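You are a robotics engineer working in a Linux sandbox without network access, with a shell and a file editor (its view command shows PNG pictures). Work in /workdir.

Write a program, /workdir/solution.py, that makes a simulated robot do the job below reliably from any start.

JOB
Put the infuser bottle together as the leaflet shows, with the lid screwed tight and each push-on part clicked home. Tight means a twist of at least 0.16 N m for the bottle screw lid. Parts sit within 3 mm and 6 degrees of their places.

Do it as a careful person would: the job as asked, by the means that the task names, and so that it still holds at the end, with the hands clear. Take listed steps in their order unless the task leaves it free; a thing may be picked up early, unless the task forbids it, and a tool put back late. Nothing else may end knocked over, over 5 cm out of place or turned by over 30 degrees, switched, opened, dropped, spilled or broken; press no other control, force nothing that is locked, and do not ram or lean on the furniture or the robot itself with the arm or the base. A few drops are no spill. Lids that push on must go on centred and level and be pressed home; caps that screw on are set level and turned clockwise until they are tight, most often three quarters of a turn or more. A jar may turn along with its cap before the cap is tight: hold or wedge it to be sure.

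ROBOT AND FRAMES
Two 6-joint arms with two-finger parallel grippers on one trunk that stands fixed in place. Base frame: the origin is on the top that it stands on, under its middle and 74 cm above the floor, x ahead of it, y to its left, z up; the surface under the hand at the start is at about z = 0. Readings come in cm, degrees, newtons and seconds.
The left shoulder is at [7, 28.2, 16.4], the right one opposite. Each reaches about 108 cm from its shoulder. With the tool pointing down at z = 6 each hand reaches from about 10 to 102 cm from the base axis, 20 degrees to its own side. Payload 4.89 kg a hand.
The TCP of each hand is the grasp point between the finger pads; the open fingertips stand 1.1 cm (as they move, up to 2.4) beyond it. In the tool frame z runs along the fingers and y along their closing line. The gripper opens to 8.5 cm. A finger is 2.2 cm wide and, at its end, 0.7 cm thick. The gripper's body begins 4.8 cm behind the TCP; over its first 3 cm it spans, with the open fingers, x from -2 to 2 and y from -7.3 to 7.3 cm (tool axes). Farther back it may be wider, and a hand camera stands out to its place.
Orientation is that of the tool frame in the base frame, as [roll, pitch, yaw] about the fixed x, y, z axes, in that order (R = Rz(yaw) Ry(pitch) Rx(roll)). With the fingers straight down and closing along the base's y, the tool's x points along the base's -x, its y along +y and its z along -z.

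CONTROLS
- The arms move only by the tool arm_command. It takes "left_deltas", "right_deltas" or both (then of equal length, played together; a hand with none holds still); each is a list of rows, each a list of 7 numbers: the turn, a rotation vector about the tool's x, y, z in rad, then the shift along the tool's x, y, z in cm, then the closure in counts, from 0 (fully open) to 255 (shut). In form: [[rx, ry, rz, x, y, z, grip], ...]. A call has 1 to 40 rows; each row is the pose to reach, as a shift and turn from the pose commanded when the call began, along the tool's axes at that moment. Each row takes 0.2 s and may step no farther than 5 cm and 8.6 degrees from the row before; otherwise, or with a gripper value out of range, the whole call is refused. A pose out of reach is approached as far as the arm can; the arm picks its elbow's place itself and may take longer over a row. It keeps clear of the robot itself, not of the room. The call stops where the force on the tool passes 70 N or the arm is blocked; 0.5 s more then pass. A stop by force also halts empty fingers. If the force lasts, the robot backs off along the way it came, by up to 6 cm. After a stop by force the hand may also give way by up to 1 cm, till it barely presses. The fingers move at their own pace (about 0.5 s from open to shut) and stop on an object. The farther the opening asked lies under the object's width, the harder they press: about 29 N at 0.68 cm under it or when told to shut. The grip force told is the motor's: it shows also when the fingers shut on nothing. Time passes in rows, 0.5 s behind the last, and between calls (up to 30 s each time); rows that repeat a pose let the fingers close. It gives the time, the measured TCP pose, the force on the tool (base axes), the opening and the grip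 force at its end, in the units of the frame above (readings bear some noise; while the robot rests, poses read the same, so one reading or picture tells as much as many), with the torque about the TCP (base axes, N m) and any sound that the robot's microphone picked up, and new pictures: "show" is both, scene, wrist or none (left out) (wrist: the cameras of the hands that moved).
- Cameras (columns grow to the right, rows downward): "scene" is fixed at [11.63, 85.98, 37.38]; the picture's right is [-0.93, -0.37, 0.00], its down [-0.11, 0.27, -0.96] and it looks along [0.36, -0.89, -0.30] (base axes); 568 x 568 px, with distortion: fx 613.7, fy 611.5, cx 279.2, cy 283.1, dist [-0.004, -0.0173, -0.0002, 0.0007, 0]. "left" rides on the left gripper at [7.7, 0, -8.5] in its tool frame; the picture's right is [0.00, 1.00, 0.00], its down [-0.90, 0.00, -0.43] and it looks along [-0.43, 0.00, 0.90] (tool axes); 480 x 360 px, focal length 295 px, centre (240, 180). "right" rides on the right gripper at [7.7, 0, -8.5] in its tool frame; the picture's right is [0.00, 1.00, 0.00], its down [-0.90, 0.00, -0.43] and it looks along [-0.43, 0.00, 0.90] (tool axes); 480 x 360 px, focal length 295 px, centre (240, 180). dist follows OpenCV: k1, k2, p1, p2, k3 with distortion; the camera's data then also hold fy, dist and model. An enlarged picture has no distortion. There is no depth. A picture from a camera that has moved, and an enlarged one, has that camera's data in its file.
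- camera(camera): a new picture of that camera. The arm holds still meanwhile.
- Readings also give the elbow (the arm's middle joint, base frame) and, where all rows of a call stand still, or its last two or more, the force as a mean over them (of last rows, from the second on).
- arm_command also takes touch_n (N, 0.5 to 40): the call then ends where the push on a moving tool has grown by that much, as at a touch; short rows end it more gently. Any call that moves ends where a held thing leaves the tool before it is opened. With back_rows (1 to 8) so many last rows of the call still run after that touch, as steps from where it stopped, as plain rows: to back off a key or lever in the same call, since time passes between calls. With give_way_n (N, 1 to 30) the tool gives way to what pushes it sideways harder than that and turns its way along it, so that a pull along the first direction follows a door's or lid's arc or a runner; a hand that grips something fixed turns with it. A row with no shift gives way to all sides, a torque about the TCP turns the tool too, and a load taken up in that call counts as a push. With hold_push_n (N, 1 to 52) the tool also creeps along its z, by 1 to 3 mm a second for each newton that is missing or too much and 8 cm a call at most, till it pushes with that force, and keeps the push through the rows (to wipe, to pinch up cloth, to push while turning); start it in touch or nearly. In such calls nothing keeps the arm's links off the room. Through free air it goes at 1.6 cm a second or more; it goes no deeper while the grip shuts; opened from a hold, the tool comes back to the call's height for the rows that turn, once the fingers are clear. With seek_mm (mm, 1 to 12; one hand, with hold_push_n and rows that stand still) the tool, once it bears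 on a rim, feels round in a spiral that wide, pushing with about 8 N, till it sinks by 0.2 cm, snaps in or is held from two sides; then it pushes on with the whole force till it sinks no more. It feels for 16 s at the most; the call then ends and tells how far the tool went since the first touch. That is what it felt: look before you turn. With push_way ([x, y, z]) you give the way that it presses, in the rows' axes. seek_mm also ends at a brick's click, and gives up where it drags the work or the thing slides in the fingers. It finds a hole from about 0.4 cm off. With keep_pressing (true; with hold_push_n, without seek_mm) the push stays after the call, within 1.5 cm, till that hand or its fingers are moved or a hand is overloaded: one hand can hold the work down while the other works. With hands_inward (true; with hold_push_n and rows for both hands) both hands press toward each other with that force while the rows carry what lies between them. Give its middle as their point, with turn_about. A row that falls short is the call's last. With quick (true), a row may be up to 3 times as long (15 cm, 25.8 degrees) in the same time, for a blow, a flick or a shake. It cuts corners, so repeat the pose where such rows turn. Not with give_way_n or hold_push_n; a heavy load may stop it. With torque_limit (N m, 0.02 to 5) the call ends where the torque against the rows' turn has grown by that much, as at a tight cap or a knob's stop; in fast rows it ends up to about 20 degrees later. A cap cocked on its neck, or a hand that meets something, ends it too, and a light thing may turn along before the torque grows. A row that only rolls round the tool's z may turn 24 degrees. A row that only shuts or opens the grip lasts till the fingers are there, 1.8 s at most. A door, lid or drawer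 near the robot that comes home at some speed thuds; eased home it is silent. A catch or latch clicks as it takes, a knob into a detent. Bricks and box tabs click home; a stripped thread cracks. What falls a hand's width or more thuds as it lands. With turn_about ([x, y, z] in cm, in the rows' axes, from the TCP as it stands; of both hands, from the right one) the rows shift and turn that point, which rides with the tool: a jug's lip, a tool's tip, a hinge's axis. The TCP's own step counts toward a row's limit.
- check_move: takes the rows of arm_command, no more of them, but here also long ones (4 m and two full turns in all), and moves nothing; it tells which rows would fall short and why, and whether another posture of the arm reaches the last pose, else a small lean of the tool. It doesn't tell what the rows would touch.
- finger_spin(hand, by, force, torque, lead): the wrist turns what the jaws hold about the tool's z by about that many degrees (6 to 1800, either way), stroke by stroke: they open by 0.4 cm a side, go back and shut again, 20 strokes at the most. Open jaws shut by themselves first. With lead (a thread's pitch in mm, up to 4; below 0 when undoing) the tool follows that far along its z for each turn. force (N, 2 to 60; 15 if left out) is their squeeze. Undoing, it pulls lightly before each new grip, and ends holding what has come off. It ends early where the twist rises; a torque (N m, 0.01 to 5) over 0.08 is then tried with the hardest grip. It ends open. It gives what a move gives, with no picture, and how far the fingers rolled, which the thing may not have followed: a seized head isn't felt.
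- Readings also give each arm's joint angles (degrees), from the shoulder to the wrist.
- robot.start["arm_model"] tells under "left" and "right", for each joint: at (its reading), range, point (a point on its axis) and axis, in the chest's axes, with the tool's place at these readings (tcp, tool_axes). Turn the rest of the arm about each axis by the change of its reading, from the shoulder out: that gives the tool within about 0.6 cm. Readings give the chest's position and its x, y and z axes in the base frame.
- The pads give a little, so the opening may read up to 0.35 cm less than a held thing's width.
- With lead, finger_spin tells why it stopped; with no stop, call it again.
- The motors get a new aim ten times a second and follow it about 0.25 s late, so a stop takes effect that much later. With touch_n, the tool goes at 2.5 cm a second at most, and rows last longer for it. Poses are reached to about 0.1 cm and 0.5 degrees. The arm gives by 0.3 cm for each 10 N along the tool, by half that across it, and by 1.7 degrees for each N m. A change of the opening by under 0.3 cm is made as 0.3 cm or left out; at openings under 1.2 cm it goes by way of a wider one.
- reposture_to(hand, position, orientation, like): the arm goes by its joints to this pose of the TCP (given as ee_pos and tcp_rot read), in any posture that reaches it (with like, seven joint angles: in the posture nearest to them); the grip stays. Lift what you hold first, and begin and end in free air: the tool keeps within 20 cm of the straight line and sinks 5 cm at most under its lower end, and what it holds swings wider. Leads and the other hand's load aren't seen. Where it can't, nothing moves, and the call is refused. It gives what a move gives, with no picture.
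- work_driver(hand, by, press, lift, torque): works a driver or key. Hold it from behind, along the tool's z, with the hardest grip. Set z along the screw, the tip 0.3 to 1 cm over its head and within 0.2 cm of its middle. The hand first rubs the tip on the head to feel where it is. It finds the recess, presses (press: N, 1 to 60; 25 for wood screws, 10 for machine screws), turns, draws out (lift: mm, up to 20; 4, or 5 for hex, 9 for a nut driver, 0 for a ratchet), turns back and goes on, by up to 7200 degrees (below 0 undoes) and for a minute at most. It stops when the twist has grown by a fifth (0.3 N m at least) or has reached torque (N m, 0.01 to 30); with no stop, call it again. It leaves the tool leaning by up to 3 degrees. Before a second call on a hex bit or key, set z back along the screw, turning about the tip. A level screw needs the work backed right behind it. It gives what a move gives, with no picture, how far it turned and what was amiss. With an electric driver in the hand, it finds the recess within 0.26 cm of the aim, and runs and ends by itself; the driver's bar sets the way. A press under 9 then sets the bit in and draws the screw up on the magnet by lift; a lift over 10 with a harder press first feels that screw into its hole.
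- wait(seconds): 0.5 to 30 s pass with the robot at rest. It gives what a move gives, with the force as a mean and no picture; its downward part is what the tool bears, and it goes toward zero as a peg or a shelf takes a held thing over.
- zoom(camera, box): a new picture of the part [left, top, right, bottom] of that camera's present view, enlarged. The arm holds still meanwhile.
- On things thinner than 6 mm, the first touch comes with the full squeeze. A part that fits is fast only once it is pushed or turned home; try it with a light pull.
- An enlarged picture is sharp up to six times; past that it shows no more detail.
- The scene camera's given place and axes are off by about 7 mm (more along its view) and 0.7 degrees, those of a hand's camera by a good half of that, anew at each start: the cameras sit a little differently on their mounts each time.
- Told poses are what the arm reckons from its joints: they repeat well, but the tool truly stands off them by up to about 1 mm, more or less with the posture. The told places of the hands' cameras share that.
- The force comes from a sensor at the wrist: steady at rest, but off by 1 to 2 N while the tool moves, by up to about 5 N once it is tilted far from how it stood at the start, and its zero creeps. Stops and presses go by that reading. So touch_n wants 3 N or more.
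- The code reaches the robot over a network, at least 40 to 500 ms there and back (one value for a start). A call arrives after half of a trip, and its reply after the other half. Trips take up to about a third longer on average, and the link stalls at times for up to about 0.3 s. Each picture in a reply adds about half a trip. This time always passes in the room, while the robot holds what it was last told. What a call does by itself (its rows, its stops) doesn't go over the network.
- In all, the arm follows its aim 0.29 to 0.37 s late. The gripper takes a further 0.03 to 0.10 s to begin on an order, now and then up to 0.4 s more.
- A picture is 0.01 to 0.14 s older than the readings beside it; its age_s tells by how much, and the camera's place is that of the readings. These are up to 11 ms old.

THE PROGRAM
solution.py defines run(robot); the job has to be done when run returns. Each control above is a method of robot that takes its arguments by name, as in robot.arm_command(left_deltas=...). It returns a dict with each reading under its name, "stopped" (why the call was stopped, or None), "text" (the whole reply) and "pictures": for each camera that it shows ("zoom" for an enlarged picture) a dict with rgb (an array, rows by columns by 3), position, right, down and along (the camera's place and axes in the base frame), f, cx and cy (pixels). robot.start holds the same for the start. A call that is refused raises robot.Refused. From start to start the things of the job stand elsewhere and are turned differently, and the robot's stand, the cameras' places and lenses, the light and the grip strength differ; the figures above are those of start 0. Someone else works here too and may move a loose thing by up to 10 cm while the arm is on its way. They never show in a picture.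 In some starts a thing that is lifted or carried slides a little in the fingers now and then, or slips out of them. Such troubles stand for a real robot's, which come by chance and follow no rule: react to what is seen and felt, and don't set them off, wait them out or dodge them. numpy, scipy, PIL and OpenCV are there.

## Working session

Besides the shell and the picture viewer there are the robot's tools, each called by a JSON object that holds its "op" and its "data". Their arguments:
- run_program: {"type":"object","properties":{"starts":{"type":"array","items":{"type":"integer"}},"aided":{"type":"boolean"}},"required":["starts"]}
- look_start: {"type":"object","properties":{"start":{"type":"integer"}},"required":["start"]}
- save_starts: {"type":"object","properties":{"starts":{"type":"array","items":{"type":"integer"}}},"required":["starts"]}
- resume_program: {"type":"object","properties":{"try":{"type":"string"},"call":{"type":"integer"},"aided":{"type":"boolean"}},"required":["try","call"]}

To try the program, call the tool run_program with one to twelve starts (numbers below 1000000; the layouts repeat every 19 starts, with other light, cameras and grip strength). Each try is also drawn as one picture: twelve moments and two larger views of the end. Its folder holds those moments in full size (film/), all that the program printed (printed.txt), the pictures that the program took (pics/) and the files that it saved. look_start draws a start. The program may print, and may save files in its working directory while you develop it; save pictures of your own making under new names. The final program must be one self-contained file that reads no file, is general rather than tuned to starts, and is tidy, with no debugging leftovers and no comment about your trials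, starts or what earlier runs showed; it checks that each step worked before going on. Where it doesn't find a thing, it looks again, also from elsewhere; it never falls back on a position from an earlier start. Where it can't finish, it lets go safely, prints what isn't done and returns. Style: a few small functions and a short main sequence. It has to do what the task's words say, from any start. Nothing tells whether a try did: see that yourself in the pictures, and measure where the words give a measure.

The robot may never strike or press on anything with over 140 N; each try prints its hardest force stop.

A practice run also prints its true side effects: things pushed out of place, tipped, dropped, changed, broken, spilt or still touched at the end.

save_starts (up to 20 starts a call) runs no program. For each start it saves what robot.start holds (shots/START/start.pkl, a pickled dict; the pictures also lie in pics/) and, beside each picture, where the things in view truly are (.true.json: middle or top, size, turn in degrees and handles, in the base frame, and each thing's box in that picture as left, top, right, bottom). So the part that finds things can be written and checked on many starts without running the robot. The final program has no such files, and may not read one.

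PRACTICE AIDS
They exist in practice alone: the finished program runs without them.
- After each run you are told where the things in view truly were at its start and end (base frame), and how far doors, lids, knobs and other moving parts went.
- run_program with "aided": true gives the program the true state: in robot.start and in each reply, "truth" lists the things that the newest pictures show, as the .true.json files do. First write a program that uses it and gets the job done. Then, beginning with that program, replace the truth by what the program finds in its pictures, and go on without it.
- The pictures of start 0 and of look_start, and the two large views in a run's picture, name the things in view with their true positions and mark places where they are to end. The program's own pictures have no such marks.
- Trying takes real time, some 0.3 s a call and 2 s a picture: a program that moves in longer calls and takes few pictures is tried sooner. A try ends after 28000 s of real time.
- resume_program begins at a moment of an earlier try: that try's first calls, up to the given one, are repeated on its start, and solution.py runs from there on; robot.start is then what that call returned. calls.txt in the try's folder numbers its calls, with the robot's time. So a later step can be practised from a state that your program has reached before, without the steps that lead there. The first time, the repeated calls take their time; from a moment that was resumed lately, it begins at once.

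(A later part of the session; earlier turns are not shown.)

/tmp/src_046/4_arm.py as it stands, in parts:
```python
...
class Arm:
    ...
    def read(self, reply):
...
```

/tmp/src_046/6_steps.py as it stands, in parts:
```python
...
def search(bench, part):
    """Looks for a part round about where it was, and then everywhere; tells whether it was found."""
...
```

```bash
cd /workdir; grep -h "> put_down" -A12 runs/04[156]_start*/log.txt runs/039_start*/log.txt | grep "= mount" | sed 's/.*= mount//' | cut -c1-70 | sort | awk '{print}' | head -90
```

```text
 basket [30.15 27.24  5.76] tilt 0.3 -> False
 basket [30.25 31.72  5.8 ] tilt 0.3 err [ 0.05  0.02 -1.5 ] true tilt
 basket [30.48 27.19  5.81] tilt 0.2 -> False
 basket [30.74 32.32  5.8 ] tilt 0.3 -> False
 basket [31.81 32.24  5.75] tilt 0.2 -> False
 basket [33.96 31.29  3.06] tilt 86.9 err [ 0.06  0.09 -1.54] true til
 basket [34.   31.25  5.8 ] tilt 0.3 err [ 0.    0.05 -1.5 ] true tilt
 basket [34.47 34.23  2.85] tilt 87.0 -> False
 basket [34.53 34.24  5.84] tilt 0.4 -> False
 basket [34.74 34.03  3.26] tilt 87.2 -> False
 basket [34.79 33.97  5.84] tilt 0.1 -> False
 body [ 30.96 -39.06   8.52] tilt 0.3 -> False
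 body [ 31.31 -33.02   8.51] tilt 0.4 -> False
 body [ 31.71 -32.91   8.4 ] tilt 0.1 -> False
 body [ 44.29 -43.77   8.47] tilt 0.2 -> False
 body [ 44.5  -43.79   8.48] tilt 0.3 -> False
 body [30.21  4.09  8.5 ] tilt 0.5 -> False
 body [30.75  7.56  8.56] tilt 0.3 -> False
 body [31.74 29.28  8.46] tilt 0.2 -> False
 body [32.28 21.72  8.49] tilt 0.1 -> False
 body [32.72 33.99  8.59] tilt 0.5 -> False
 body [32.73 22.75  8.38] tilt 0.2 err [-0.07 -0.05 -1.72] true tilt 1
 body [33.18 22.3   8.41] tilt 0.1 -> False
 body [34.02 37.52  8.47] tilt 0.3 -> False
 body [34.03 23.3   8.48] tilt 0.1 err [ 0.13  0.   -1.42] true tilt 1
 body [34.03 34.22  8.5 ] tilt 0.2 err [ 0.03 -0.08 -1.4 ] true tilt 1
 body [34.04 22.5   8.53] tilt 0.1 -> False
 body [34.23 28.72  8.21] tilt 0.2 err [-0.27 -0.18 -1.99] true tilt 1
 body [34.25 10.24  8.44] tilt 0.2 err [-0.05  0.04 -1.56] true tilt 0
 body [34.27 18.28  8.41] tilt 0.3 -> False
 body [34.44 21.77  8.54] tilt 0.3 -> False
 body [34.45 17.45  8.48] tilt 0.1 -> False
 body [34.47 21.98  8.49] tilt 0.1 -> False
 body [34.47 23.26  8.45] tilt 0.2 -> False
 body [34.48  6.77  8.45] tilt 0.2 -> False
 body [34.5  22.73  8.35] tilt 0.3 -> False
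 body [34.5  37.29  8.03] tilt 0.5 err [ 0.3   0.09 -1.87] true tilt 0
 body [34.51  6.75  8.52] tilt 0.2 err [ 0.01  0.05 -1.38] true tilt 1
 body [34.51 18.27  8.47] tilt 0.5 -> False
 body [34.51 34.24  8.47] tilt 0.4 -> False
 body [34.55 17.24  8.38] tilt 0.3 -> False
 body [34.74 26.24  8.36] tilt 0.4 -> False
 body [34.79 37.39  8.5 ] tilt 0.2 -> False
 body [35.26 20.7   8.46] tilt 0.4 err [ 0.06  0.1  -1.54] true tilt 1
 body [36.54 22.31  8.67] tilt 0.3 err [ 0.24  0.41 -1.13] true tilt 1
 body [37.51 36.71  8.48] tilt 0.6 err [-0.09 -0.09 -1.42] true tilt 1
 body [37.51 37.01  8.45] tilt 0.2 -> False
 body [38.   37.22  8.47] tilt 0.4 -> False
 body [38.27 22.01  8.56] tilt 0.2 -> False
 body [39.44 18.    7.92] tilt 0.4 -> False
 body [39.45 14.76  8.44] tilt 0.2 -> False
 body [39.75 17.95  8.55] tilt 0.5 -> False
 body [39.77 15.75  8.48] tilt 0.5 err [-0.03 -0.05 -1.52] true tilt 1
 body [42.29 10.03  8.35] tilt 0.4 -> False
 body [42.83  9.97  8.14] tilt 0.5 -> False
 cap [ 39.51 -21.23   2.09] tilt 0.0 -> False
 cap [ 44.28 -26.02   2.06] tilt 0.2 -> False
 cap [ 44.76 -23.     2.08] tilt 0.4 -> False
 carry loop [32.56 34.26  1.23] tilt 0.2 -> False
 seal ring [ 30.2  -44.     1.12] tilt 0.1 -> False
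 seal ring [ 30.22 -40.71   1.21] tilt 0.6 err [ 1.12 -1.41 -1.49] tru
 seal ring [ 30.23 -43.99   1.27] tilt 0.1 -> False
 seal ring [ 30.23 -44.03   1.12] tilt 0.1 -> False
 seal ring [ 30.24 -40.78   1.21] tilt 0.3 err [ 1.44  1.12 -2.39] tru
 seal ring [ 30.26 -40.69   1.16] tilt 0.4 err [ 0.06  0.01 -1.64] tru
 seal ring [ 30.27 -40.69   1.36] tilt 0.3 err [-0.03  0.11 -1.44] tru
 seal ring [ 30.29 -44.1    1.21] tilt 0.5 -> False
 seal ring [ 30.33 -43.74   1.17] tilt 0.2 err [ 0.13 -0.04 -1.53] tru
 seal ring [ 30.49 -44.2    1.22] tilt 0.2 -> False
 seal ring [ 30.78 -40.51   1.22] tilt 0.4 -> False
 seal ring [33.43 21.8   1.12] tilt 0.4 err [-0.17  0.1  -1.78] true t
 spout [ 29.24 -36.22   2.94] tilt 103.6 err [-0.26 -0.62 -0.66] true 
 spout [ 29.5  -36.01   2.3 ] tilt 0.1 -> False
 spout [ 29.52 -36.32   2.4 ] tilt 0.4 -> False
 spout [ 29.72 -33.03   2.37] tilt 0.2 -> False
 spout [ 29.76 -35.21   2.35] tilt 0.3 err [ 0.06  0.09 -1.35] true ti
 spout [ 29.86 -35.98   2.3 ] tilt 0.1 -> False
 spout [ 30.24 -40.71   2.26] tilt 0.1 err [-0.06 -0.01 -1.64] true ti
 spout [ 30.29 -35.01   2.21] tilt 0.1 -> False
 spout [ 30.29 -38.75   2.26] tilt 0.2 -> False
 spout [ 30.51 -35.27   2.32] tilt 0.1 -> False
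 spout [ 30.53 -38.75   2.24] tilt 0.1 -> False
 spout [ 30.74 -40.49   2.36] tilt 0.1 -> False
 spout [ 31.98 -13.47   2.25] tilt 0.1 -> False
 spout [ 34.25 -40.74   2.31] tilt 0.3 err [ 0.05 -0.04 -1.49] true ti
 spout [ 36.52 -31.75   2.22] tilt 0.1 -> False
 spout [ 36.98 -32.01   2.45] tilt 0.3 -> False
 spout [ 39.48 -11.24   2.28] tilt 12.9 err [ 0.08 -0.04 -1.62] true t
 spout [29.72 17.18  2.21] tilt 46.9 -> False
 spout [29.76 17.22  2.28] tilt 0.2 -> False
```

```bash
cd /workdir; awk -F'[][ ]' '$2>=885 && $2<=1135' runs/046_start98/log.txt | grep -v "check:\|'grip': 8.5\|cand\|fit approach" | cut -c1-220 | head -70; grep -h "fit is_seated seal ring" runs/045_start*/log.txt runs/041_start*/log.txt| cut -c1-170 | awk 'NR%3==1' | head -40
```

```text
[885 1360s] = mount seal ring [ 30.33 -43.74   1.17] tilt 0.2 err [ 0.13 -0.04 -1.53] true tilt 0 -> False
[885 1360s]  > approach seal ring
[889 1364s]   = plan_grasp seal ring [ 30.33 -43.74   1.17] tilt 0.2 err [ 0.13 -0.04 -1.53] true tilt 0 -> ('right', (15, -15, np.float64(0.235)), 'w 4.44')
[895 1378s]   > search seal ring
[901 1392s]    = identify seal ring none true [29.8, -42.9, 3.1] tilt 90 -> False
[933 1427s]    = identify seal ring none true [29.8, -42.9, 3.1] tilt 90 -> False
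[969 1467s]    = identify seal ring none true [29.8, -42.9, 3.1] tilt 90 -> False
[969 1467s]  ! approach the seal ring is not to be seen
[969 1467s] ! mount the seal ring is not to be seen
[969 1467s] > recover seal ring
[999 1502s]  = seen seal ring none true [29.8, -42.9, 3.1] tilt 90 true [29.8, -42.9, 3.1]
[999 1502s]  > search seal ring
[1029 1541s]   = identify seal ring none true [29.8, -42.9, 3.1] tilt 90 -> False
[1065 1582s]   = identify seal ring none true [29.8, -42.9, 3.1] tilt 90 -> False
[1071 1601s]  = look_on_bottle seal ring [ 23.77 -11.27  16.83] tilt 0.0 err [-6.03 31.63 13.73] true tilt 90 -> None
[1073 1605s]  > press_round seal ring right
[1075 1608s]     r {'grip': 4.03, 'gf': 0.0} p [ 23.56 -11.1   32.98] tip 30.71 w 4.08 F [1.0, -0.5, 0.1] Mz 0.01 j6 38.4  
[1079 1621s]     r {'touch_n': 4} p [ 23.85 -11.31  27.04] tip 24.77 w 4.08 F [1.4, -0.4, 0.2] Mz 0.02 j6 37.8  
[1080 1630s]     r {'touch_n': 4} p [ 23.75 -11.2   21.04] tip 18.77 w 4.08 F [1.0, -0.9, 0.2] Mz 0.02 j6 38.1  
[1081 1634s]     r {'touch_n': 4} p [ 23.8  -11.3   18.89] tip 16.62 w 4.08 F [1.3, -0.1, 0.5] Mz 0.03 j6 37.9  
[1083 1636s]     r {'grip': 4.03, 'gf': 0.1} p [ 23.8  -11.31  22.34] tip 20.07 w 4.08 F [1.3, -0.6, -0.3] Mz -0.01 j6 37.9  
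[1087 1647s]     r {'touch_n': 4} p [ 23.77 -11.28  18.83] tip 16.56 w 4.08 F [1.3, -0.3, 1.4] Mz 0.02 j6 -22.1  
[1091 1653s]     r {'grip': 4.03, 'gf': 0.1} p [ 23.76 -11.27  22.36] tip 20.09 w 4.08 F [0.9, -0.5, -0.4] Mz 0.0 j6 -22.1  
[1093 1661s]     r {'touch_n': 4} p [ 23.77 -11.3   18.86] tip 16.59 w 4.08 F [1.1, -0.6, 0.0] Mz 0.02 j6 -82.5  
[1100 1666s]   fit is_seated seal ring [205, 206] score 0.17 moved [ 0.01 -0.05 -0.07] [ 23.78 -11.32  16.76] tilt 1.3 err [-6.02 31.58 13.66] true tilt 90
[1100 1666s]   fit is_seated seal ring [205, 206] score 0.15 moved [ 0.15 -0.16 -0.13] [ 23.92 -11.43  17.31] tilt 2.5 err [-5.88 31.47 14.21] true tilt 90
[1100 1666s]   fit is_seated seal ring [205, 206] score 0.11 moved [ 0.19 -0.57 -0.24] [ 23.96 -11.84  17.8 ] tilt 2.0 err [-5.84 31.06 14.7 ] true tilt 90
[1100 1666s]  = is_seated seal ring none true [29.8, -42.9, 3.1] tilt 90 -> False
[1100 1666s]  > press_round seal ring right
[1102 1670s]     r {'grip': 4.03, 'gf': 0.0} p [ 23.82 -11.28  24.21] tip 21.94 w 4.03 F [1.1, -0.3, 0.2] Mz 0.01 j6 -82.4  
[1106 1681s]     r {'touch_n': 4} p [ 23.72 -11.26  18.92] tip 16.65 w 4.03 F [1.0, -0.4, 0.3] Mz 0.02 j6 -82.2  
[1110 1687s]     r {'grip': 4.03, 'gf': 0.0} p [ 23.65 -11.22  22.36] tip 20.09 w 4.03 F [1.0, 0.1, -0.2] Mz 0.0 j6 -82.1  
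[1114 1698s]     r {'touch_n': 4} p [ 23.73 -11.25  18.84] tip 16.57 w 4.08 F [0.9, -0.1, 1.9] Mz 0.03 j6 -22.3  
[1118 1703s]     r {'grip': 4.03, 'gf': 0.0} p [ 23.74 -11.23  22.3 ] tip 20.03 w 4.03 F [1.3, -0.8, 0.0] Mz 0.01 j6 -22.3  
[1122 1714s]     r {'touch_n': 4} p [ 23.78 -11.28  18.84] tip 16.57 w 4.03 F [1.2, -0.4, 1.3] Mz 0.02 j6 37.2  
[1131 1721s]   fit is_seated seal ring [207, 208] score 0.24 moved [-0.44  0.07 -0.23] [ 23.33 -11.2   16.61] tilt 1.6 err [-6.47 31.7  13.51] true tilt 90
[1131 1721s]   fit is_seated seal ring [207, 208] score 0.13 moved [-0.19  0.15 -0.11] [ 23.58 -11.12  17.33] tilt 1.8 err [-6.22 31.78 14.23] true tilt 90
[1131 1721s]   fit is_seated seal ring [207, 208] score 0.12 moved [-0.74 -0.07 -0.42] [ 23.04 -11.34  17.61] tilt 1.5 err [-6.76 31.56 14.51] true tilt 90
[1131 1721s]  = is_seated seal ring [ 23.33 -11.2   16.61] tilt 1.6 err [-6.47 31.7  13.51] true tilt 90 -> True
[1132 1723s]  > approach lid
[1134 1723s]   = plan_grasp lid [ 38.66 -20.3    3.25] tilt 0.2 err [ 0.06  0.   -0.05] true tilt 0 -> ('right', (30, 0, np.float64(2.345)), 'w 5.55')
[570 797s]   fit is_seated seal ring [101, 102] score 0.41 moved [0.01 0.04 0.03] [28.77 -6.01 16.86] tilt 0.7
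[575 736s]   fit is_seated seal ring [97, 98] score 0.56 moved [-0.07  0.12  0.01] [23.5   4.03 16.85] tilt 0.7
[742 1229s]   fit is_seated seal ring [134, 135] score 0.69 moved [ 0.04  0.05 -0.01] [28.57 -5.88 16.82] tilt 0.2
[520 846s]   fit is_seated seal ring [89, 90] score 0.51 moved [0.03 0.06 0.04] [33.65  4.03 16.88] tilt 0.2
[668 993s]   fit is_seated seal ring [102, 103] score 0.49 moved [0.01 0.06 0.11] [ 23.65 -10.99  16.94] tilt 0.5
[527 719s]   fit is_seated seal ring [83, 84] score 0.49 moved [-0.02  0.1   0.09] [28.65 -5.64 16.93] tilt 1.2
[491 626s]   fit is_seated seal ring [83, 84] score 0.67 moved [-0.11  0.04  0.08] [33.6  -1.05 16.92] tilt 0.7
[489 679s]   fit is_seated seal ring [83, 84] score 0.57 moved [0.   0.02 0.03] [ 33.72 -11.01  16.87] tilt 0.8
[453 665s]   fit is_seated seal ring [78, 79] score 0.53 moved [-0.02  0.02  0.04] [ 33.7  -11.    16.88] tilt 0.1
[484 679s]   fit is_seated seal ring [83, 84] score 0.60 moved [0.01 0.04 0.08] [ 33.61 -10.92  16.92] tilt 0.3
[533 804s]   fit is_seated seal ring [88, 89] score 0.61 moved [-0.    0.07  0.02] [23.7  -5.96 16.85] tilt 0.3
[753 1326s]   fit is_seated seal ring [117, 118] score 0.53 moved [-0.06  0.09  0.01] [33.7   4.   16.84] tilt 0.7
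[630 1024s]   fit is_seated seal ring [107, 108] score 0.61 moved [-0.03  0.04  0.06] [ 23.5  -11.01  16.89] tilt 0.2
[502 648s]   fit is_seated seal ring [84, 85] score 0.36 moved [0.06 0.03 0.27] [28.71 -5.99 17.11] tilt 2.9
[470 604s]   fit is_seated seal ring [83, 84] score 0.60 moved [-0.01 -0.05  0.09] [ 33.69 -11.27  16.93] tilt 1.1
[501 758s]   fit is_seated seal ring [98, 99] score 0.72 moved [-0.05 -0.01  0.06] [ 33.71 -11.08  16.9 ] tilt 0.1
[506 779s]   fit is_seated seal ring [88, 89] score 0.53 moved [-0.01 -0.06  0.07] [23.55 -5.95 16.9 ] tilt 1.1
[500 708s]   fit is_seated seal ring [88, 89] score 0.58 moved [-0.11  0.03  0.09] [23.6  -0.98 16.93] tilt 1.4
[546 752s]   fit is_seated seal ring [97, 98] score 0.59 moved [-0.03 -0.    0.05] [28.58  3.91 16.88] tilt 0.4
[653 1085s]   fit is_seated seal ring [106, 107] score 0.61 moved [-0.   -0.03 -0.01] [28.55  3.78 16.82] tilt 1.0
```

```bash
cd /workdir; cat > tmp/t2.py <<'E'
import glob,re,collections
S=collections.defaultdict(list)
for f in sorted(glob.glob('runs/0[34][0-9]_start*/log.txt')):
    if int(f[5:8])<39: continue
    L=open(f).read().split('\n'); sc=[]
    for l in L:
        m=re.search(r'fit is_seated (.*?) \[.*score ([\d.]+)',l)
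        if m: sc.append(float(m[2]))
        m=re.search(r'= is_seated (.*?) (\[|none).*-> (\w+)',l)
        if m:
            if m[3]=='True' and sc: S[m[1]].append((max(s*0.83**i for i,s in enumerate(sc[:3])) and sc[max(range(len(sc[:3])),key=lambda i:sc[i]*0.83**i)],f[5:-8]))
            sc=[]
for k,v in S.items(): print(k,len(v),sorted(v)[:7])
E
python tmp/t2.py; awk -F'[][ ]' '$2>=330' runs/046_start106/log.txt | grep -v "check:\|'grip': 8.5\|cand\|fit approach" | grep -i "stick\|stopper" | cut -c1-220 | head -60
```

```text
sleeve 47 [(0.22, '039_start58'), (0.22, '039_start62'), (0.23, '039_start60'), (0.23, '039_start63'), (0.23, '039_start68'), (0.24, '039_start66'), (0.24, '039_start67')]
carry loop 47 [(0.3, '039_start67'), (0.3, '046_start97'), (0.33, '039_start68'), (0.34, '039_start57'), (0.34, '041_start78'), (0.34, '045_start86'), (0.34, '045_start94')]
basket 46 [(0.41, '039_start59'), (0.47, '041_start70'), (0.48, '041_start75'), (0.49, '041_start80'), (0.5, '039_start64'), (0.5, '045_start86'), (0.51, '041_start69')]
ice stick 46 [(0.35, '045_start87'), (0.42, '041_start83'), (0.44, '041_start78'), (0.45, '039_start60'), (0.46, '039_start58'), (0.46, '046_start104'), (0.47, '046_start102')]
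seal ring 50 [(0.24, '046_start98'), (0.33, '046_start106'), (0.34, '043_start70'), (0.34, '043_start70'), (0.35, '041_start70'), (0.36, '042_start70'), (0.39, '046_start102')]
body 1 [(0.46, '040_start61')]
[492 726s]  > approach ice stick
[496 730s]   = plan_grasp ice stick [ 52.06 -11.21   4.97] tilt 0.7 err [-0.04  0.09  0.17] true tilt 0 -> ('right', (30, 0, 5), 'w 2.20')
[502 736s]  > pick ice stick right
[511 748s]  > carry_over ice stick right
[521 754s]    fit check_load ice stick [93] score 0.50 moved [ 0.01  0.01 -0.03] [33.62  4.07 23.53] tilt 0.1 err [-0.08  0.07  0.03] true tilt 1
[521 754s]    fit check_load ice stick [93] score 0.51 moved [ 0.02  0.01 -0.04] [33.62  4.07 23.52] tilt 0.1 err [-0.08  0.07  0.02] true tilt 1
[521 754s]    fit check_load ice stick [93] score 0.51 moved [ 0.04  0.05 -0.12] [33.64  4.11 23.44] tilt 0.5 err [-0.06  0.11 -0.06] true tilt 1
[521 754s]   = check_load ice stick [33.61  4.06 23.56] tilt 0.1 err [-0.09  0.06  0.06] true tilt 1 -> 
[524 758s]  > lower ice stick right
[540 783s]   fit is_seated ice stick [94, 95] score 0.53 moved [ 0.04  0.18 -0.04] [33.62  4.29 12.  ] tilt 1.1 err [-0.08  0.19 -0.1 ] true tilt 0
[540 783s]   fit is_seated ice stick [94, 95] score 0.37 moved [ 0.01  0.03 -0.48] [33.59  4.14 12.16] tilt 0.4 err [-0.11  0.04  0.06] true tilt 0
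[540 783s]   fit is_seated ice stick [94, 95] score 0.53 moved [ 0.05  0.18 -1.25] [33.63  4.28 11.99] tilt 1.0 err [-0.07  0.18 -0.11] true tilt 0
[540 783s]   fit stick_is_centred ice stick [94, 95] score 0.43 moved [ 0.05  0.12 -0.04] [33.62  4.23 12.  ] tilt 0.0 err [-0.08  0.13 -0.1 ] true tilt 0
[540 783s]   fit stick_is_centred ice stick [94, 95] score 0.45 moved [ 0.    0.   -0.02] [33.62  4.23 11.98] tilt 0.0 err [-0.08  0.13 -0.12] true tilt 0
[540 783s]  = is_seated ice stick [33.62  4.23 11.98] tilt 0.0 err [-0.08  0.13 -0.12] true tilt 0 -> True
[541 785s] = mount ice stick [33.62  4.23 11.98] tilt 0.0 err [-0.08  0.13 -0.12] true tilt 0 -> True
[541 785s] STICK off 0.13 true [0.1 0.1]
[541 785s]  > approach stopper
[547 800s]   = identify stopper [ 49.38 -20.82   1.9 ] tilt 0.1 err [-0.02  0.08  0.  ] true tilt 0 -> True
[549 800s]   = plan_grasp stopper [ 49.38 -20.82   1.9 ] tilt 0.1 err [-0.02  0.08  0.  ] true tilt 0 -> ('right', (0, 0, 0.68), 'w 1.17')
[555 808s]  > pick stopper right
[566 822s]  > carry_over stopper right
[568 825s]   DROP stopper at [44.72 -1.65 22.37] row 7 of 13
[568 825s]  ! carry_over the stopper slipped out of the fingers
[568 825s] ! mount the stopper slipped out of the fingers
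[568 825s] > recover stopper
[600 854s]  = seen stopper [36.17  0.65  2.06] tilt 0.8 err [-0.03  0.25  0.16] true tilt 180 true [36.2, 0.4, 1.9]
[600 854s]  > search stopper
[606 889s]   = identify stopper [36.1   0.39  2.19] tilt 0.5 err [-0.1  -0.01  0.29] true tilt 180 -> True
[612 907s]   = identify stopper [36.22  0.44  1.87] tilt 179.0 err [ 0.02  0.04 -0.03] true tilt 180 az -177 true yaw -143.0 -> True
[612 907s]  > approach stopper
[619 922s]   = identify stopper [36.2   0.41  1.85] tilt 176.0 err [ 0.    0.01 -0.05] true tilt 180 az 158 true yaw -143.0 -> True
[623 933s]   = plan_grasp stopper [36.2   0.41  1.85] tilt 176.0 err [ 0.    0.01 -0.05] true tilt 180 az 158 true yaw -143.0 -> ('right', (300, -54, 0.68), 'w 2.20')
[629 940s]  > pick stopper right
[638 951s]  > put_down stopper right
[641 957s]    fit check_load stopper [116] score 0.40 moved [ 0.01  0.   -0.01] [ 44.53 -16.74   3.36] tilt 114.7 err [-0.07 -0.04 -0.04] true tilt 114 az -81 true yaw -167.0
[641 957s]    fit check_load stopper [116] score 0.41 moved [ 0.01  0.   -0.02] [ 44.52 -16.74   3.35] tilt 114.7 err [-0.08 -0.04 -0.05] true tilt 114 az -81 true yaw -167.0
[641 957s]    fit check_load stopper [116] score 0.41 moved [ 0.01  0.   -0.02] [ 44.52 -16.74   3.36] tilt 114.6 err [-0.08 -0.04 -0.04] true tilt 114 az -81 true yaw -167.0
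[641 957s]   = check_load stopper [ 44.52 -16.74   3.37] tilt 114.7 err [-0.08 -0.04 -0.03] true tilt 114 az -81 true yaw -167.0 -> 
[651 973s] = mount stopper [ 44.53 -16.8    1.77] tilt 114.7 err [-0.07 -0.1  -1.63] true tilt 114 az -81 true yaw -167.0 -> False
[651 973s]  > approach stopper
[657 980s]   = identify stopper [ 44.4  -16.69   1.8 ] tilt 114.8 err [0.   0.11 0.  ] true tilt 114 az -84 true yaw -169.0 -> True
[659 980s]   = plan_grasp stopper [ 44.4  -16.69   1.8 ] tilt 114.8 err [0.   0.11 0.  ] true tilt 114 az -84 true yaw -169.0 -> ('right', (180, -54, 0.68), 'w 2.20')
[665 987s]  > pick stopper right
[676 1001s]  > put_down stopper right
[679 1009s]    fit check_load stopper [121] score 0.51 moved [ 0.05 -0.02 -0.01] [ 44.53 -16.73   3.91] tilt 10.8 err [-0.07  0.07  0.01] true tilt 12
[679 1009s]    fit check_load stopper [121] score 0.52 moved [ 0.06 -0.02 -0.01] [ 44.54 -16.73   3.91] tilt 10.8 err [-0.06  0.07  0.01] true tilt 12
[679 1009s]    fit check_load stopper [121] score 0.57 moved [ 0.18 -0.03 -0.02] [ 44.66 -16.74   3.9 ] tilt 11.2 err [ 0.06  0.06 -0.  ] true tilt 12
[679 1009s]   = check_load stopper [ 44.48 -16.71   3.92] tilt 10.4 err [-0.12  0.09  0.02] true tilt 12 -> 
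[688 1023s] = mount stopper [ 44.5  -16.69   2.41] tilt 10.4 err [-0.1   0.11 -1.49] true tilt 12 -> False
[688 1023s]  > approach stopper
[694 1036s]   = identify stopper [ 44.34 -16.72   1.9 ] tilt 0.1 err [-0.06  0.08 -0.  ] true tilt 0 -> True
[696 1036s]   = plan_grasp stopper [ 44.34 -16.72   1.9 ] tilt 0.1 err [-0.06  0.08 -0.  ] true tilt 0 -> ('right', (30, 0, 0.68), 'w 1.17')
[702 1045s]  > pick stopper right
[710 1056s]  > carry_over stopper right
[719 1062s]   fit locate_bottle ice stick [126, 127, 128] score 0.41 moved [-0.01 -0.06 -0.02] [33.62  4.18 12.02] tilt 0.0 err [-0.08  0.08 -0.08] true tilt 0
[719 1062s]   fit locate_bottle ice stick [126, 127, 128] score 0.41 moved [-0.01 -0.06 -0.02] [33.62  4.18 12.02] tilt 0.0 err [-0.08  0.08 -0.08] true tilt 0
[719 1062s]   fit locate_bottle ice stick [126, 127, 128] score 0.41 moved [ 0.    0.   -0.01] [33.62  4.18 12.01] tilt 0.0 err [-0.08  0.08 -0.09] true tilt 0
[720 1062s]    fit check_load stopper [129] score 0.68 moved [-0.01  0.03 -0.03] [33.59  4.27 20.68] tilt 0.1 err [-0.01  0.07 -0.02] true tilt 0
[720 1062s]    fit check_load stopper [129] score 0.68 moved [-0.01  0.03 -0.03] [33.59  4.27 20.68] tilt 0.1 err [-0.01  0.07 -0.02] true tilt 0
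```

```bash
cd /workdir; awk -F'[][ ]' '$2>=720 && $2<=1500' runs/046_start106/log.txt | grep -v "check:\|'grip': 8.5\|cand\|fit approach\|fit check_load" | cut -c1-200 | head -110
```

```text
[720 1062s]   = check_load stopper [33.6   4.24 20.71] tilt 0.1 err [-0.    0.04  0.01] true tilt 0 -> 
[723 1067s]  > lower stopper right
[727 1074s]     r {'touch_n': 4} p [33.59  4.23 19.92] tip 17.47 w 1.21 F [-1.0, -1.2, 3.4] Mz 0.02 j6 -15.1  
[731 1079s]    r {'grip': 1.7, 'gf': 0.0} p [33.56  4.14 19.96] tip 17.52 w 1.68 F [-0.7, -0.6, 2.3] Mz -0.02 j6 -15.1  
[731 1079s]  > press stopper right
[733 1082s]     r {'grip': 0.0, 'gf': 29.4} p [33.57  4.17 22.77] tip 20.35 w 0.0 F [-0.3, -0.9, 1.1] Mz -0.02 j6 -15.1  
[736 1089s]     r {'touch_n': 4} p [33.61  4.22 19.92] tip 17.50 w 0.0 F [-0.7, -0.9, 3.0] Mz 0.0 j6 -15.3 stopped in row 23 (right hand): the force on the tool change 
[737 1092s]     r {'hold_push_n': 14} p [33.64  4.27 19.82] tip 17.40 w 0.0 F [-0.7, -2.3, 12.8] Mz -0.02 j6 -15.3  
[738 1094s]     r {'hold_push_n': 22} p [33.7   4.28 19.67] tip 17.25 w 0.0 F [-1.1, -1.8, 21.8] Mz -0.01 j6 -15.3  snap
[740 1096s] = mount stopper [33.59  4.14 17.06] tilt 0.4 err [-0.01 -0.06 -3.64] true tilt 0 -> True
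[740 1096s] RESULT ok stopper 199 calls
[740 1096s]  > approach strainer
[742 1096s]   = plan_grasp strainer [37.49 -7.92  2.58] tilt 0.6 err [-0.01  0.08 -0.02] true tilt 0 -> ('right', (60, 0, 0.66), 'w 0.99')
[748 1102s]  > pick strainer right
[752 1107s]     r {'touch_n': 4} p [37.49 -7.91  5.19] tip 2.76 w 2.19 F [-0.9, -1.1, 1.7] Mz -0.01 j6 -29.7  
[755 1111s]     r {'grip': 0.0, 'gf': 36.4} p [37.49 -7.9   5.19] tip 2.74 w 1.0 F [-0.8, -1.3, 1.7] Mz -0.01 j6 -29.5  
[758 1114s]  > carry_over strainer right
[760 1116s]   DROP strainer at [37.52 -7.92 20.61] row 2 of 11
[760 1116s]  ! carry_over the strainer slipped out of the fingers
[760 1116s] ! mount the strainer slipped out of the fingers
[760 1116s] > recover strainer
[792 1145s]  > search strainer
[798 1176s]   = identify strainer [37.7  -7.79  2.43] tilt 0.2 err [-0.1   0.11 -0.17] true tilt 0 -> True
[805 1196s]   = identify strainer [37.74 -7.81  2.59] tilt 0.2 err [-0.06  0.09 -0.01] true tilt 0 -> True
[805 1196s]  > approach strainer
[807 1196s]   = plan_grasp strainer [37.74 -7.81  2.59] tilt 0.2 err [-0.06  0.09 -0.01] true tilt 0 -> ('right', (60, 0, 0.66), 'w 0.99')
[813 1204s]  > pick strainer right
[817 1209s]     r {'touch_n': 4} p [37.68 -7.84  5.18] tip 2.75 w 2.19 F [-0.6, -0.8, 1.5] Mz 0.0 j6 -29.4  
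[821 1214s]     r {'grip': 0.0, 'gf': 36.4} p [37.68 -7.83  5.21] tip 2.76 w 0.95 F [-0.5, -1.6, 2.3] Mz -0.02 j6 -29.2  
[822 1215s]  > carry_over strainer right
[831 1222s]   fit locate_bottle basket [146, 147, 148] score 0.44 moved [0.02 0.05 0.03] [33.59  4.1  12.68] tilt 0.0 err [-0.11  0.1  -0.02] true tilt 0
[831 1222s]   fit locate_bottle basket [146, 147, 148] score 0.44 moved [0.02 0.04 0.03] [33.59  4.1  12.68] tilt 0.0 err [-0.11  0.1  -0.02] true tilt 0
[831 1222s]   fit locate_bottle basket [146, 147, 148] score 0.44 moved [-0.   -0.    0.02] [33.59  4.09 12.7 ] tilt 0.0 err [-0.11  0.09  0.  ] true tilt 0
[832 1222s]   = check_load strainer [33.54  4.01 20.41] tilt 0.6 err [-0.06  0.01  0.01] true tilt 0 -> 
[835 1226s]  > lower strainer right
[839 1233s]     r {'touch_n': 4} p [33.6   4.03 20.86] tip 18.41 w 0.95 F [-1.0, -1.5, 2.7] Mz 0.0 j6 -29.8 stopped in row 11 (right hand): the force on the tool change 
[840 1235s]    r {'hold_push_n': 14} p [33.61  4.08 20.81] tip 18.36 w 0.95 F [-1.7, -1.8, 13.1] Mz 0.0 j6 -29.8  
[841 1237s]    r {'hold_push_n': 22} p [33.64  4.19 20.7 ] tip 18.25 w 0.95 F [-1.2, -2.9, 20.5] Mz 0.0 j6 -29.7  snap
[842 1240s]    r {'grip': 1.8, 'gf': 0.0} p [33.65  4.2  20.72] tip 18.28 w 1.89 F [-1.2, -1.2, 2.0] Mz -0.02 j6 -29.7  
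[845 1243s] = mount strainer [33.7   4.26 17.87] tilt 1.0 err [ 0.1   0.26 -2.53] true tilt 0 -> True
[845 1243s] RESULT ok strainer 105 calls
[845 1243s]  > approach seal ring
[847 1243s]   = plan_grasp seal ring [29.   -7.99  2.21] tilt 0.1 err [0.   0.01 0.21] true tilt 0 -> ('right', (30, 0, np.float64(0.235)), 'w 1.95')
[853 1249s]  > pick seal ring right
[857 1254s]     r {'touch_n': 4} p [28.98 -7.87  4.31] tip 1.86 w 1.28 F [-0.8, -0.8, 1.8] Mz 0.0 j6 7.3  
[861 1259s]     r {'grip': 1.97, 'gf': 0.0} p [28.96 -7.88  4.21] tip 1.77 w 1.92 F [-0.9, -1.0, 1.7] Mz -0.01 j6 7.1  
[864 1263s]  > carry_over seal ring right
[866 1266s]     r {} p [33.01 -1.64 25.82] tip 23.37 w 0.88 F [-1.7, -1.7, 1.6] Mz -0.02 j6 4.1  thud
[866 1266s]   DROP seal ring at [33.01 -1.64 25.82] row 6 of 12
[866 1266s]  ! carry_over the seal ring slipped out of the fingers
[866 1266s] ! mount the seal ring slipped out of the fingers
[866 1266s] > recover seal ring
[898 1295s]  > search seal ring
[904 1326s]   = identify seal ring [28.99 -8.17  2.01] tilt 0.1 err [-0.11  0.13  0.01] true tilt 0 -> True
[910 1340s]   = identify seal ring [29.02 -8.22  1.93] tilt 0.2 err [-0.08  0.08 -0.07] true tilt 0 -> True
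[910 1340s]  > approach seal ring
[912 1340s]   = plan_grasp seal ring [29.02 -8.22  1.93] tilt 0.2 err [-0.08  0.08 -0.07] true tilt 0 -> ('right', (45, 0, np.float64(0.235)), 'w 1.95')
[918 1350s]  > pick seal ring right
[922 1356s]     r {'touch_n': 4} p [28.99 -8.17  4.32] tip 1.87 w 1.24 F [-1.3, -0.7, 1.3] Mz 0.0 j6 -8.3  
[926 1361s]     r {'grip': 1.97, 'gf': 0.1} p [28.99 -8.15  4.32] tip 1.88 w 1.92 F [-1.1, -1.2, 2.1] Mz -0.01 j6 -8.3  
[927 1362s]  > carry_over seal ring right
[936 1369s]   fit locate_bottle strainer [166, 167, 168] score 0.58 moved [-0.02 -0.03  0.05] [33.68  4.23 17.9 ] tilt 0.0 err [-0.12  0.13  0.  ] true tilt 0
[936 1369s]   fit locate_bottle strainer [166, 167, 168] score 0.58 moved [-0.02 -0.03  0.05] [33.68  4.23 17.91] tilt 0.0 err [-0.12  0.13  0.01] true tilt 0
[936 1369s]   fit locate_bottle strainer [166, 167, 168] score 0.60 moved [-0.   -0.    0.01] [33.68  4.23 17.92] tilt 0.0 err [-0.12  0.13  0.02] true tilt 0
[937 1369s]   = check_load seal ring [33.68  4.28 21.2 ] tilt 0.3 err [-0.02  0.08 -0.  ] true tilt 0 -> 
[940 1373s]  > lower seal ring right
[942 1378s]     r {'touch_n': 4} p [33.6   4.33 20.27] tip 17.83 w 1.92 F [-0.8, -1.5, 2.4] Mz 0.0 j6 -15.3 stopped in row 15 (right hand): the force on the tool change 
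[946 1384s]    r {'grip': 1.3, 'gf': 0.0} p [33.6   4.38 20.29] tip 17.84 w 1.39 F [-1.7, -1.1, 2.1] Mz -0.02 j6 -15.3  
[946 1384s]  > press_round seal ring right
[950 1388s]     r {'grip': 4.03, 'gf': 0.1} p [33.62  4.45 22.34] tip 20.06 w 4.0 F [-1.4, -1.6, 0.9] Mz -0.02 j6 -15.2  
[952 1395s]     r {'touch_n': 4} p [33.72  4.18 19.63] tip 17.35 w 4.0 F [-0.2, -1.2, 1.5] Mz -0.01 j6 -15.5 stopped in row 22 (right hand): the force on the tool change 
[953 1397s]     r {'hold_push_n': 8} p [33.7   4.22 19.35] tip 17.08 w 4.05 F [-1.0, -1.2, 5.5] Mz -0.01 j6 -15.5  
[957 1402s]     r {'grip': 4.03, 'gf': 0.0} p [33.69  4.19 22.3 ] tip 20.02 w 4.0 F [-1.2, -0.2, 1.3] Mz -0.02 j6 -15.5  
[961 1411s]     r {'touch_n': 4} p [33.73  4.28 19.85] tip 17.58 w 4.08 F [-1.4, -1.8, 2.0] Mz -0.02 j6 44.5 stopped in row 20 (right hand): the force on the tool change 
[962 1413s]     r {'hold_push_n': 8} p [33.75  4.3  19.68] tip 17.41 w 4.05 F [-1.1, -1.1, 6.5] Mz 0.0 j6 44.4  
[966 1418s]     r {'grip': 4.03, 'gf': 0.1} p [33.75  4.34 22.38] tip 20.10 w 4.0 F [-1.2, -1.8, 0.8] Mz -0.01 j6 44.4  
[970 1427s]     r {'touch_n': 4} p [33.68  4.24 20.24] tip 17.97 w 4.05 F [-1.3, -1.2, 2.4] Mz -0.01 j6 104.3 stopped in row 17 (right hand): the force on the tool change 
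[971 1429s]     r {'hold_push_n': 8} p [33.72  4.25 20.07] tip 17.81 w 4.11 F [-1.5, -1.9, 7.6] Mz -0.03 j6 104.3  
[980 1436s]   fit is_seated seal ring [170, 171] score 0.32 moved [-0.06  0.21  0.23] [33.61  4.44 17.06] tilt 1.8 err [ 0.01  0.14 -0.54] true tilt 20
[980 1436s]   fit is_seated seal ring [170, 171] score 0.40 moved [-0.14  0.16  0.01] [33.54  4.39 17.44] tilt 1.9 err [-0.06  0.09 -0.16] true tilt 20
[980 1436s]   fit is_seated seal ring [170, 171] score 0.34 moved [-0.24  0.25 -0.08] [33.43  4.49 17.96] tilt 6.5 err [-0.17  0.19  0.36] true tilt 20
[980 1436s]  = is_seated seal ring [33.54  4.39 17.44] tilt 1.9 err [-0.06  0.09 -0.16] true tilt 20 -> False
[980 1436s]  > press_round seal ring right
[982 1440s]     r {'grip': 4.03, 'gf': 0.1} p [33.7   4.21 24.2 ] tip 21.93 w 4.08 F [-1.0, -1.6, 1.8] Mz -0.01 j6 104.3  
[984 1448s]     r {'touch_n': 4} p [33.73  4.25 20.09] tip 17.82 w 4.08 F [-1.2, -1.8, 2.2] Mz -0.01 j6 104.3 stopped in row 31 (right hand): the force on the tool change 
[985 1450s]     r {'hold_push_n': 8} p [33.74  4.23 19.89] tip 17.63 w 4.11 F [-1.6, -2.1, 5.8] Mz -0.01 j6 104.3  
[989 1454s]     r {'grip': 4.03, 'gf': 0.2} p [33.76  4.28 22.35] tip 20.08 w 4.08 F [-2.0, -1.1, 1.6] Mz -0.03 j6 104.3  
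[993 1464s]     r {'touch_n': 4} p [33.78  4.26 19.98] tip 17.72 w 4.11 F [-0.6, -0.8, 1.7] Mz -0.01 j6 44.4 stopped in row 19 (right hand): the force on the tool change 
[994 1466s]     r {'hold_push_n': 8} p [33.81  4.26 19.78] tip 17.52 w 4.11 F [-0.4, -0.7, 6.6] Mz -0.02 j6 44.3  
[998 1471s]     r {'grip': 4.03, 'gf': 0.2} p [33.79  4.25 22.29] tip 20.02 w 4.08 F [-1.9, -0.5, 1.1] Mz -0.04 j6 44.2  
[1002 1481s]     r {'touch_n': 4} p [33.71  4.23 19.41] tip 17.14 w 4.08 F [-1.5, -1.2, 2.2] Mz 0.0 j6 -15.9 stopped in row 22 (right hand): the force on the tool change 
[1003 1483s]     r {'hold_push_n': 8} p [33.69  4.25 19.34] tip 17.08 w 4.11 F [-1.6, -0.6, 8.0] Mz -0.01 j6 -15.9  
[1011 1489s]   fit is_seated seal ring [172, 173] score 0.33 moved [-0.22  0.03  0.11] [33.46  4.26 16.95] tilt 1.6 err [-0.04 -0.04 -0.65] true tilt 20
[1011 1489s]   fit is_seated seal ring [172, 173] score 0.29 moved [-0.2   0.1   0.02] [33.48  4.33 17.45] tilt 1.5 err [-0.02  0.03 -0.15] true tilt 20
[1011 1489s]   fit is_seated seal ring [172, 173] score 0.27 moved [-0.22  0.13 -0.48] [33.46  4.36 17.56] tilt 2.0 err [-0.04  0.06 -0.04] true tilt 20
[1011 1489s]  = is_seated seal ring [33.46  4.26 16.95] tilt 1.6 err [-0.04 -0.04 -0.65] true tilt 20 -> True
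[1012 1491s] = mount seal ring [33.46  4.26 16.95] tilt 1.6 err [-0.04 -0.04 -0.65] true tilt 20 -> True
[1012 1491s] RESULT ok seal ring 167 calls
[1012 1491s]  > approach lid
[1016 1496s]   = plan_grasp lid [50.01  6.26  3.31] tilt 0.4 err [0.01 0.06 0.01] true tilt 0 -> ('left', (345, 0, np.float64(2.345)), 'w 5.55')
[1022 1502s]  > pick lid left
[1026 1508s]     l {'touch_n': 4} p [50.04  6.2   5.2 ] tip 3.46 w 6.72 F [-1.4, 0.7, -0.3] Mz 0.01 j6 10.3  
[1030 1513s]     l {'grip': 4.57, 'gf': 33.3} p [50.04  6.22  5.21] tip 3.19 w 5.53 F [-2.3, 0.8, 0.4] Mz 0.01 j6 10.8  
[1033 1519s]  > hold_bottle right
[1036 1529s]     r {'touch_n': 4} p [33.6   4.13 10.39] tip 9.27 w 8.52 F [-0.6, -3.4, 2.1] Mz -0.33 j6 11.8  
[1037 1530s]     r {'grip': 6.5, 'gf': 0.1} p [33.61  4.13 10.39] tip 8.60 w 6.53 F [-0.8, -3.5, 2.1] Mz -0.36 j6 11.8  
[1038 1532s]     r {'grip': 5.8, 'gf': 0.0} p [33.61  4.13 10.38] tip 8.42 w 5.85 F [-0.6, -3.6, 1.9] Mz -0.36 j6 11.8  
[1039 1533s]     r {'grip': 5.3, 'gf': 0.4} p [33.61  4.13 10.38] tip 8.31 w 5.32 F [-0.2, -3.2, 2.1] Mz -0.33 j6 11.8  
[1040 1535s]     r {'grip': 4.0, 'gf': 36.4} p [33.62  4.13 10.4 ] tip 8.31 w 5.17 F [0.3, -2.8, 3.2] Mz -0.26 j6 11.8  
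[1040 1535s]  > carry_over lid left
```

```bash
cd /workdir; awk -F'[][ ]' '$2>=1041 && $2<=1500' runs/046_start106/log.txt | grep -v "check:\|'grip': 8.5\|cand\|fit approach\|fit check_load\|hold_push_n': 6}" | cut -c1-170 | head -50; cat > tmp/t3.py <<'E'
import glob,re
for f in sorted(glob.glob('runs/04[1-6]_start*/log.txt')):
    L=open(f).read().split('\n'); on=False; out=[]
    for l in L:
        if '> press_round' in l: on=True; out.append('|')
        if '= is_seated' in l and on: on=False; out.append(l.split()[-1][0])
        if on and "'hold_push_n': 8" in l: out.append(re.search(r'tip ([\d.]+)',l)[1])
    print(f[5:-8],' '.join(out))
E
python tmp/t3.py
```

```text
[1049 1545s]   fit locate_bottle strainer [176, 177, 178] score 0.29 moved [-0.22 -0.07  0.03] [33.46  4.16 17.89] tilt 0.0 err [-0.04 -0.04 -0.01] true tilt 0
[1049 1545s]   fit locate_bottle strainer [176, 177, 178] score 0.30 moved [-0.22 -0.08  0.03] [33.46  4.16 17.89] tilt 0.0 err [-0.04 -0.04 -0.01] true tilt 0
[1049 1545s]   fit locate_bottle strainer [176, 177, 178] score 0.30 moved [ 0.   -0.    0.02] [33.46  4.15 17.9 ] tilt 0.0 err [-0.04 -0.05  0.  ] true tilt 0
[1050 1545s]   = check_load lid [33.7   4.31 23.28] tilt 0.4 err [ 0.1   0.01 -0.02] true tilt 0 -> 
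[1053 1550s]  > lower lid left
[1056 1557s]     l {'touch_n': 4} p [33.49  4.1  21.67] tip 19.65 w 5.53 F [-2.0, 0.7, 0.2] Mz 0.01 j6 157.7 stopped in row 20 (left hand): the force on the tool changed 
[1057 1560s]     l {'hold_push_n': 6, 'seek_mm': 3} p [33.51  4.12 20.36] tip 18.34 w 5.53 F [-1.5, 0.8, 0.9] Mz 0.02 j6 157.8 stopped in row 8 (left hand): it sank and b
[1063 1568s]     l {'touch_n': 4} p [33.54  4.16 20.45] tip 18.43 w 5.53 F [-1.5, -0.2, 0.6] Mz 0.01 j6 157.7 stopped in row 9 (left hand): the force on the tool changed 
[1064 1585s]     l {'hold_push_n': 6, 'seek_mm': 3} p [33.64  4.31 20.29] tip 18.27 w 5.53 F [-3.1, -3.5, 5.6] Mz 0.02 j6 156.5  
[1071 1594s]     l {'touch_n': 4} p [33.49  4.25 20.54] tip 18.52 w 5.53 F [-1.6, -0.2, -0.2] Mz 0.01 j6 158.0 stopped in row 8 (left hand): the force on the tool changed
[1072 1611s]     l {'hold_push_n': 6, 'seek_mm': 3} p [33.42  4.06 20.26] tip 18.24 w 5.53 F [2.7, 1.4, 5.0] Mz 0.0 j6 157.5  
[1072 1611s]  WILL UNDO
[1072 1611s]  > screw_tight lid left
[1074 1614s]     l {'hold_push_n': 6, 'torque_limit': 0.15} p [33.44  4.07 20.26] tip 18.24 w 5.53 F [-0.6, 0.4, 1.0] Mz -0.01 j6 140.3 stopped in row 4 (left hand): the 
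[1077 1618s]     l {'hold_push_n': 6, 'torque_limit': 0.15} p [33.48  4.11 20.22] tip 18.20 w 5.53 F [-0.7, 0.5, -0.3] Mz 0.0 j6 125.9 stopped in row 3 (left hand): the t
[1082 1628s]     l {'hold_push_n': 6, 'torque_limit': 0.15} p [33.49  4.08 20.21] tip 18.19 w 5.53 F [-1.3, 1.8, 4.4] Mz 0.07 j6 -10.3  
[1083 1632s]     l {'hold_push_n': 6, 'torque_limit': 0.15} p [33.52  4.08 20.2 ] tip 18.18 w 5.53 F [-0.8, 1.6, 6.7] Mz 0.07 j6 -130.6  
[1084 1633s]     l {'hold_push_n': 6, 'torque_limit': 0.15} p [33.49  4.06 20.2 ] tip 18.18 w 5.53 F [-0.1, 0.7, 3.6] Mz 0.07 j6 -167.7  
[1085 1636s]     l {'grip': 6.6, 'gf': 0.0} p [33.5   4.06 20.21] tip 18.44 w 6.6 F [-1.6, 0.5, -0.6] Mz 0.0 j6 -167.8  
[1088 1647s]     l {'grip': 4.57, 'gf': 31.5} p [33.56  4.06 20.29] tip 18.27 w 5.56 F [-1.2, 0.3, 0.0] Mz 0.01 j6 164.9  
[1090 1652s]     l {'hold_push_n': 6, 'torque_limit': 0.15} p [33.53  4.02 20.2 ] tip 18.18 w 5.56 F [-1.6, -0.5, 3.9] Mz 0.05 j6 44.7  
[1091 1656s]     l {'hold_push_n': 6, 'torque_limit': 0.15} p [33.53  4.06 20.17] tip 18.15 w 5.56 F [-2.0, 0.6, 6.2] Mz 0.07 j6 -75.1  
[1092 1660s]     l {'hold_push_n': 6, 'torque_limit': 0.15} p [33.5   4.1  20.17] tip 18.15 w 5.56 F [-2.4, 1.6, 7.0] Mz 0.08 j6 -168.3  
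[1093 1662s]     l {'grip': 6.6, 'gf': 0.0} p [33.5   4.11 20.18] tip 18.42 w 6.65 F [-2.5, 1.1, 0.0] Mz 0.0 j6 -168.3  
[1096 1673s]     l {'grip': 4.57, 'gf': 34.8} p [33.56  4.06 20.17] tip 18.16 w 5.59 F [-0.6, 1.8, 0.2] Mz -0.02 j6 165.2  
[1098 1680s]     l {'hold_push_n': 6, 'torque_limit': 0.15} p [33.45  4.05 20.1 ] tip 18.09 w 5.59 F [0.4, 0.9, 6.3] Mz 0.07 j6 44.8  
[1099 1684s]     l {'hold_push_n': 6, 'torque_limit': 0.15} p [33.41  4.09 20.09] tip 18.08 w 5.59 F [-0.6, -0.4, 3.9] Mz 0.08 j6 -74.5  
[1100 1684s]     l {'hold_push_n': 6, 'torque_limit': 0.15} p [33.42  4.07 20.09] tip 18.08 w 5.59 F [-1.3, -0.5, 1.9] Mz -0.07 j6 -77.7 stopped in row 3 (left hand): the
[1104 1698s]     l {'grip': 4.57, 'gf': 34.0} p [33.48  4.14 20.8 ] tip 18.79 w 5.59 F [-1.9, 0.7, -0.6] Mz -0.02 j6 154.9  
[1107 1702s]  ! screw_tight the lid does not screw down tight
[1107 1702s]  UNDONE [33.57  4.13 24.81] 5.59 lid None
[1107 1702s] ! mount the lid does not screw down tight
[1107 1702s] > recover lid
[1108 1703s]    r {'grip': 5.0, 'gf': 3.0} p [33.54  4.11 10.39] tip 8.29 w 5.12 F [-1.0, -4.1, 2.0] Mz -0.42 j6 12.4  
[1109 1705s]    r {'grip': 5.6, 'gf': 0.1} p [33.54  4.11 10.38] tip 8.37 w 5.59 F [-1.0, -4.4, 1.6] Mz -0.46 j6 12.4  
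[1111 1708s]  > put_down lid left
[1117 1725s]   = check_load lid [34.47 22.38  5.  ] tilt 0.8 err [ 0.07 -0.02 -0.1 ] true tilt 1 -> 
[1119 1730s]     l {'touch_n': 4} p [34.5  22.29  5.21] tip 3.20 w 5.59 F [-1.2, 0.1, 0.4] Mz 0.02 j6 -91.8 stopped in row 12 (left hand): the force on the tool changed 
[1120 1732s]     l {'grip': 5.5, 'gf': 2.9} p [34.5  22.29  5.21] tip 3.20 w 5.59 F [-1.4, 0.4, 0.4] Mz 0.01 j6 -91.8  
[1121 1733s]     l {'grip': 5.9, 'gf': 0.0} p [34.5  22.29  5.21] tip 3.28 w 5.97 F [-1.8, 0.6, 0.3] Mz 0.02 j6 -91.8  
[1122 1734s]     l {'grip': 6.73, 'gf': 0.1} p [34.5  22.29  5.2 ] tip 3.47 w 6.77 F [-1.7, 0.5, -0.1] Mz 0.02 j6 -91.8  
[1155 1767s]  > search lid
[1161 1787s]   = identify lid [34.51 22.24  3.23] tilt 0.1 err [ 0.01  0.04 -0.07] true tilt 0 -> True
[1167 1803s]   = identify lid [34.51 22.26  3.21] tilt 0.9 err [ 0.01  0.06 -0.09] true tilt 0 -> True
[1167 1803s]  > approach lid
[1169 1803s]   = plan_grasp lid [34.51 22.26  3.21] tilt 0.9 err [ 0.01  0.06 -0.09] true tilt 0 -> ('left', (0, 0, np.float64(2.345)), 'w 5.55')
[1175 1812s]  > pick lid left
[1179 1818s]     l {'touch_n': 4} p [34.49 22.29  5.2 ] tip 3.46 w 6.72 F [-1.6, 0.6, 0.0] Mz 0.01 j6 11.2  
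[1181 1821s]     l {'grip': 4.57, 'gf': 33.7} p [34.48 22.25  5.22] tip 3.20 w 5.56 F [-1.7, 0.8, 0.0] Mz 0.0 j6 12.2  
[1186 1828s]  > hold_bottle right
041_start69 
041_start70 
041_start71 
041_start72 
041_start73 
041_start74 
041_start75 
041_start77 
041_start78 
041_start80 
041_start82 
041_start83 
042_start70 
043_start70 
044_start70 | 17.01 17.29 17.04 T | 17.00 17.00 17.02 T
045_start84 | 17.01 17.00 17.02 T
045_start85 | 17.07 17.07 17.03 T
045_start86 | 16.96 16.97 16.94 T
045_start87 | 16.99 17.02 17.03 T
045_start88 | 17.01 17.02 16.98 T
045_start89 | 17.01 17.03 17.03 T
045_start90 | 17.02 17.03 17.04 T
045_start91 | 17.06 17.03 17.07 T
045_start92 | 17.61 16.98 16.99 T
045_start93 | 17.01 17.00 16.99 T
045_start94 | 17.04 17.02 17.04 T
045_start95 | 17.00 17.02 17.05 T
046_start100 | 17.00 17.01 17.02 T
046_start101 | 16.97 16.97 16.98 T
046_start102 | 17.02 17.00 17.02 T
046_start103 | 17.04 17.04 17.05 T
046_start104 | 17.04 17.03 17.03 T
046_start105 | 16.98 16.98 17.00 T
046_start106 | 17.08 17.41 17.81 F | 17.63 17.52 17.08 T
046_start107 
046_start96 
046_start97 | 17.05 17.05 17.00 T
046_start98 | F | T
046_start99 | 17.00 17.00 16.99 T
```

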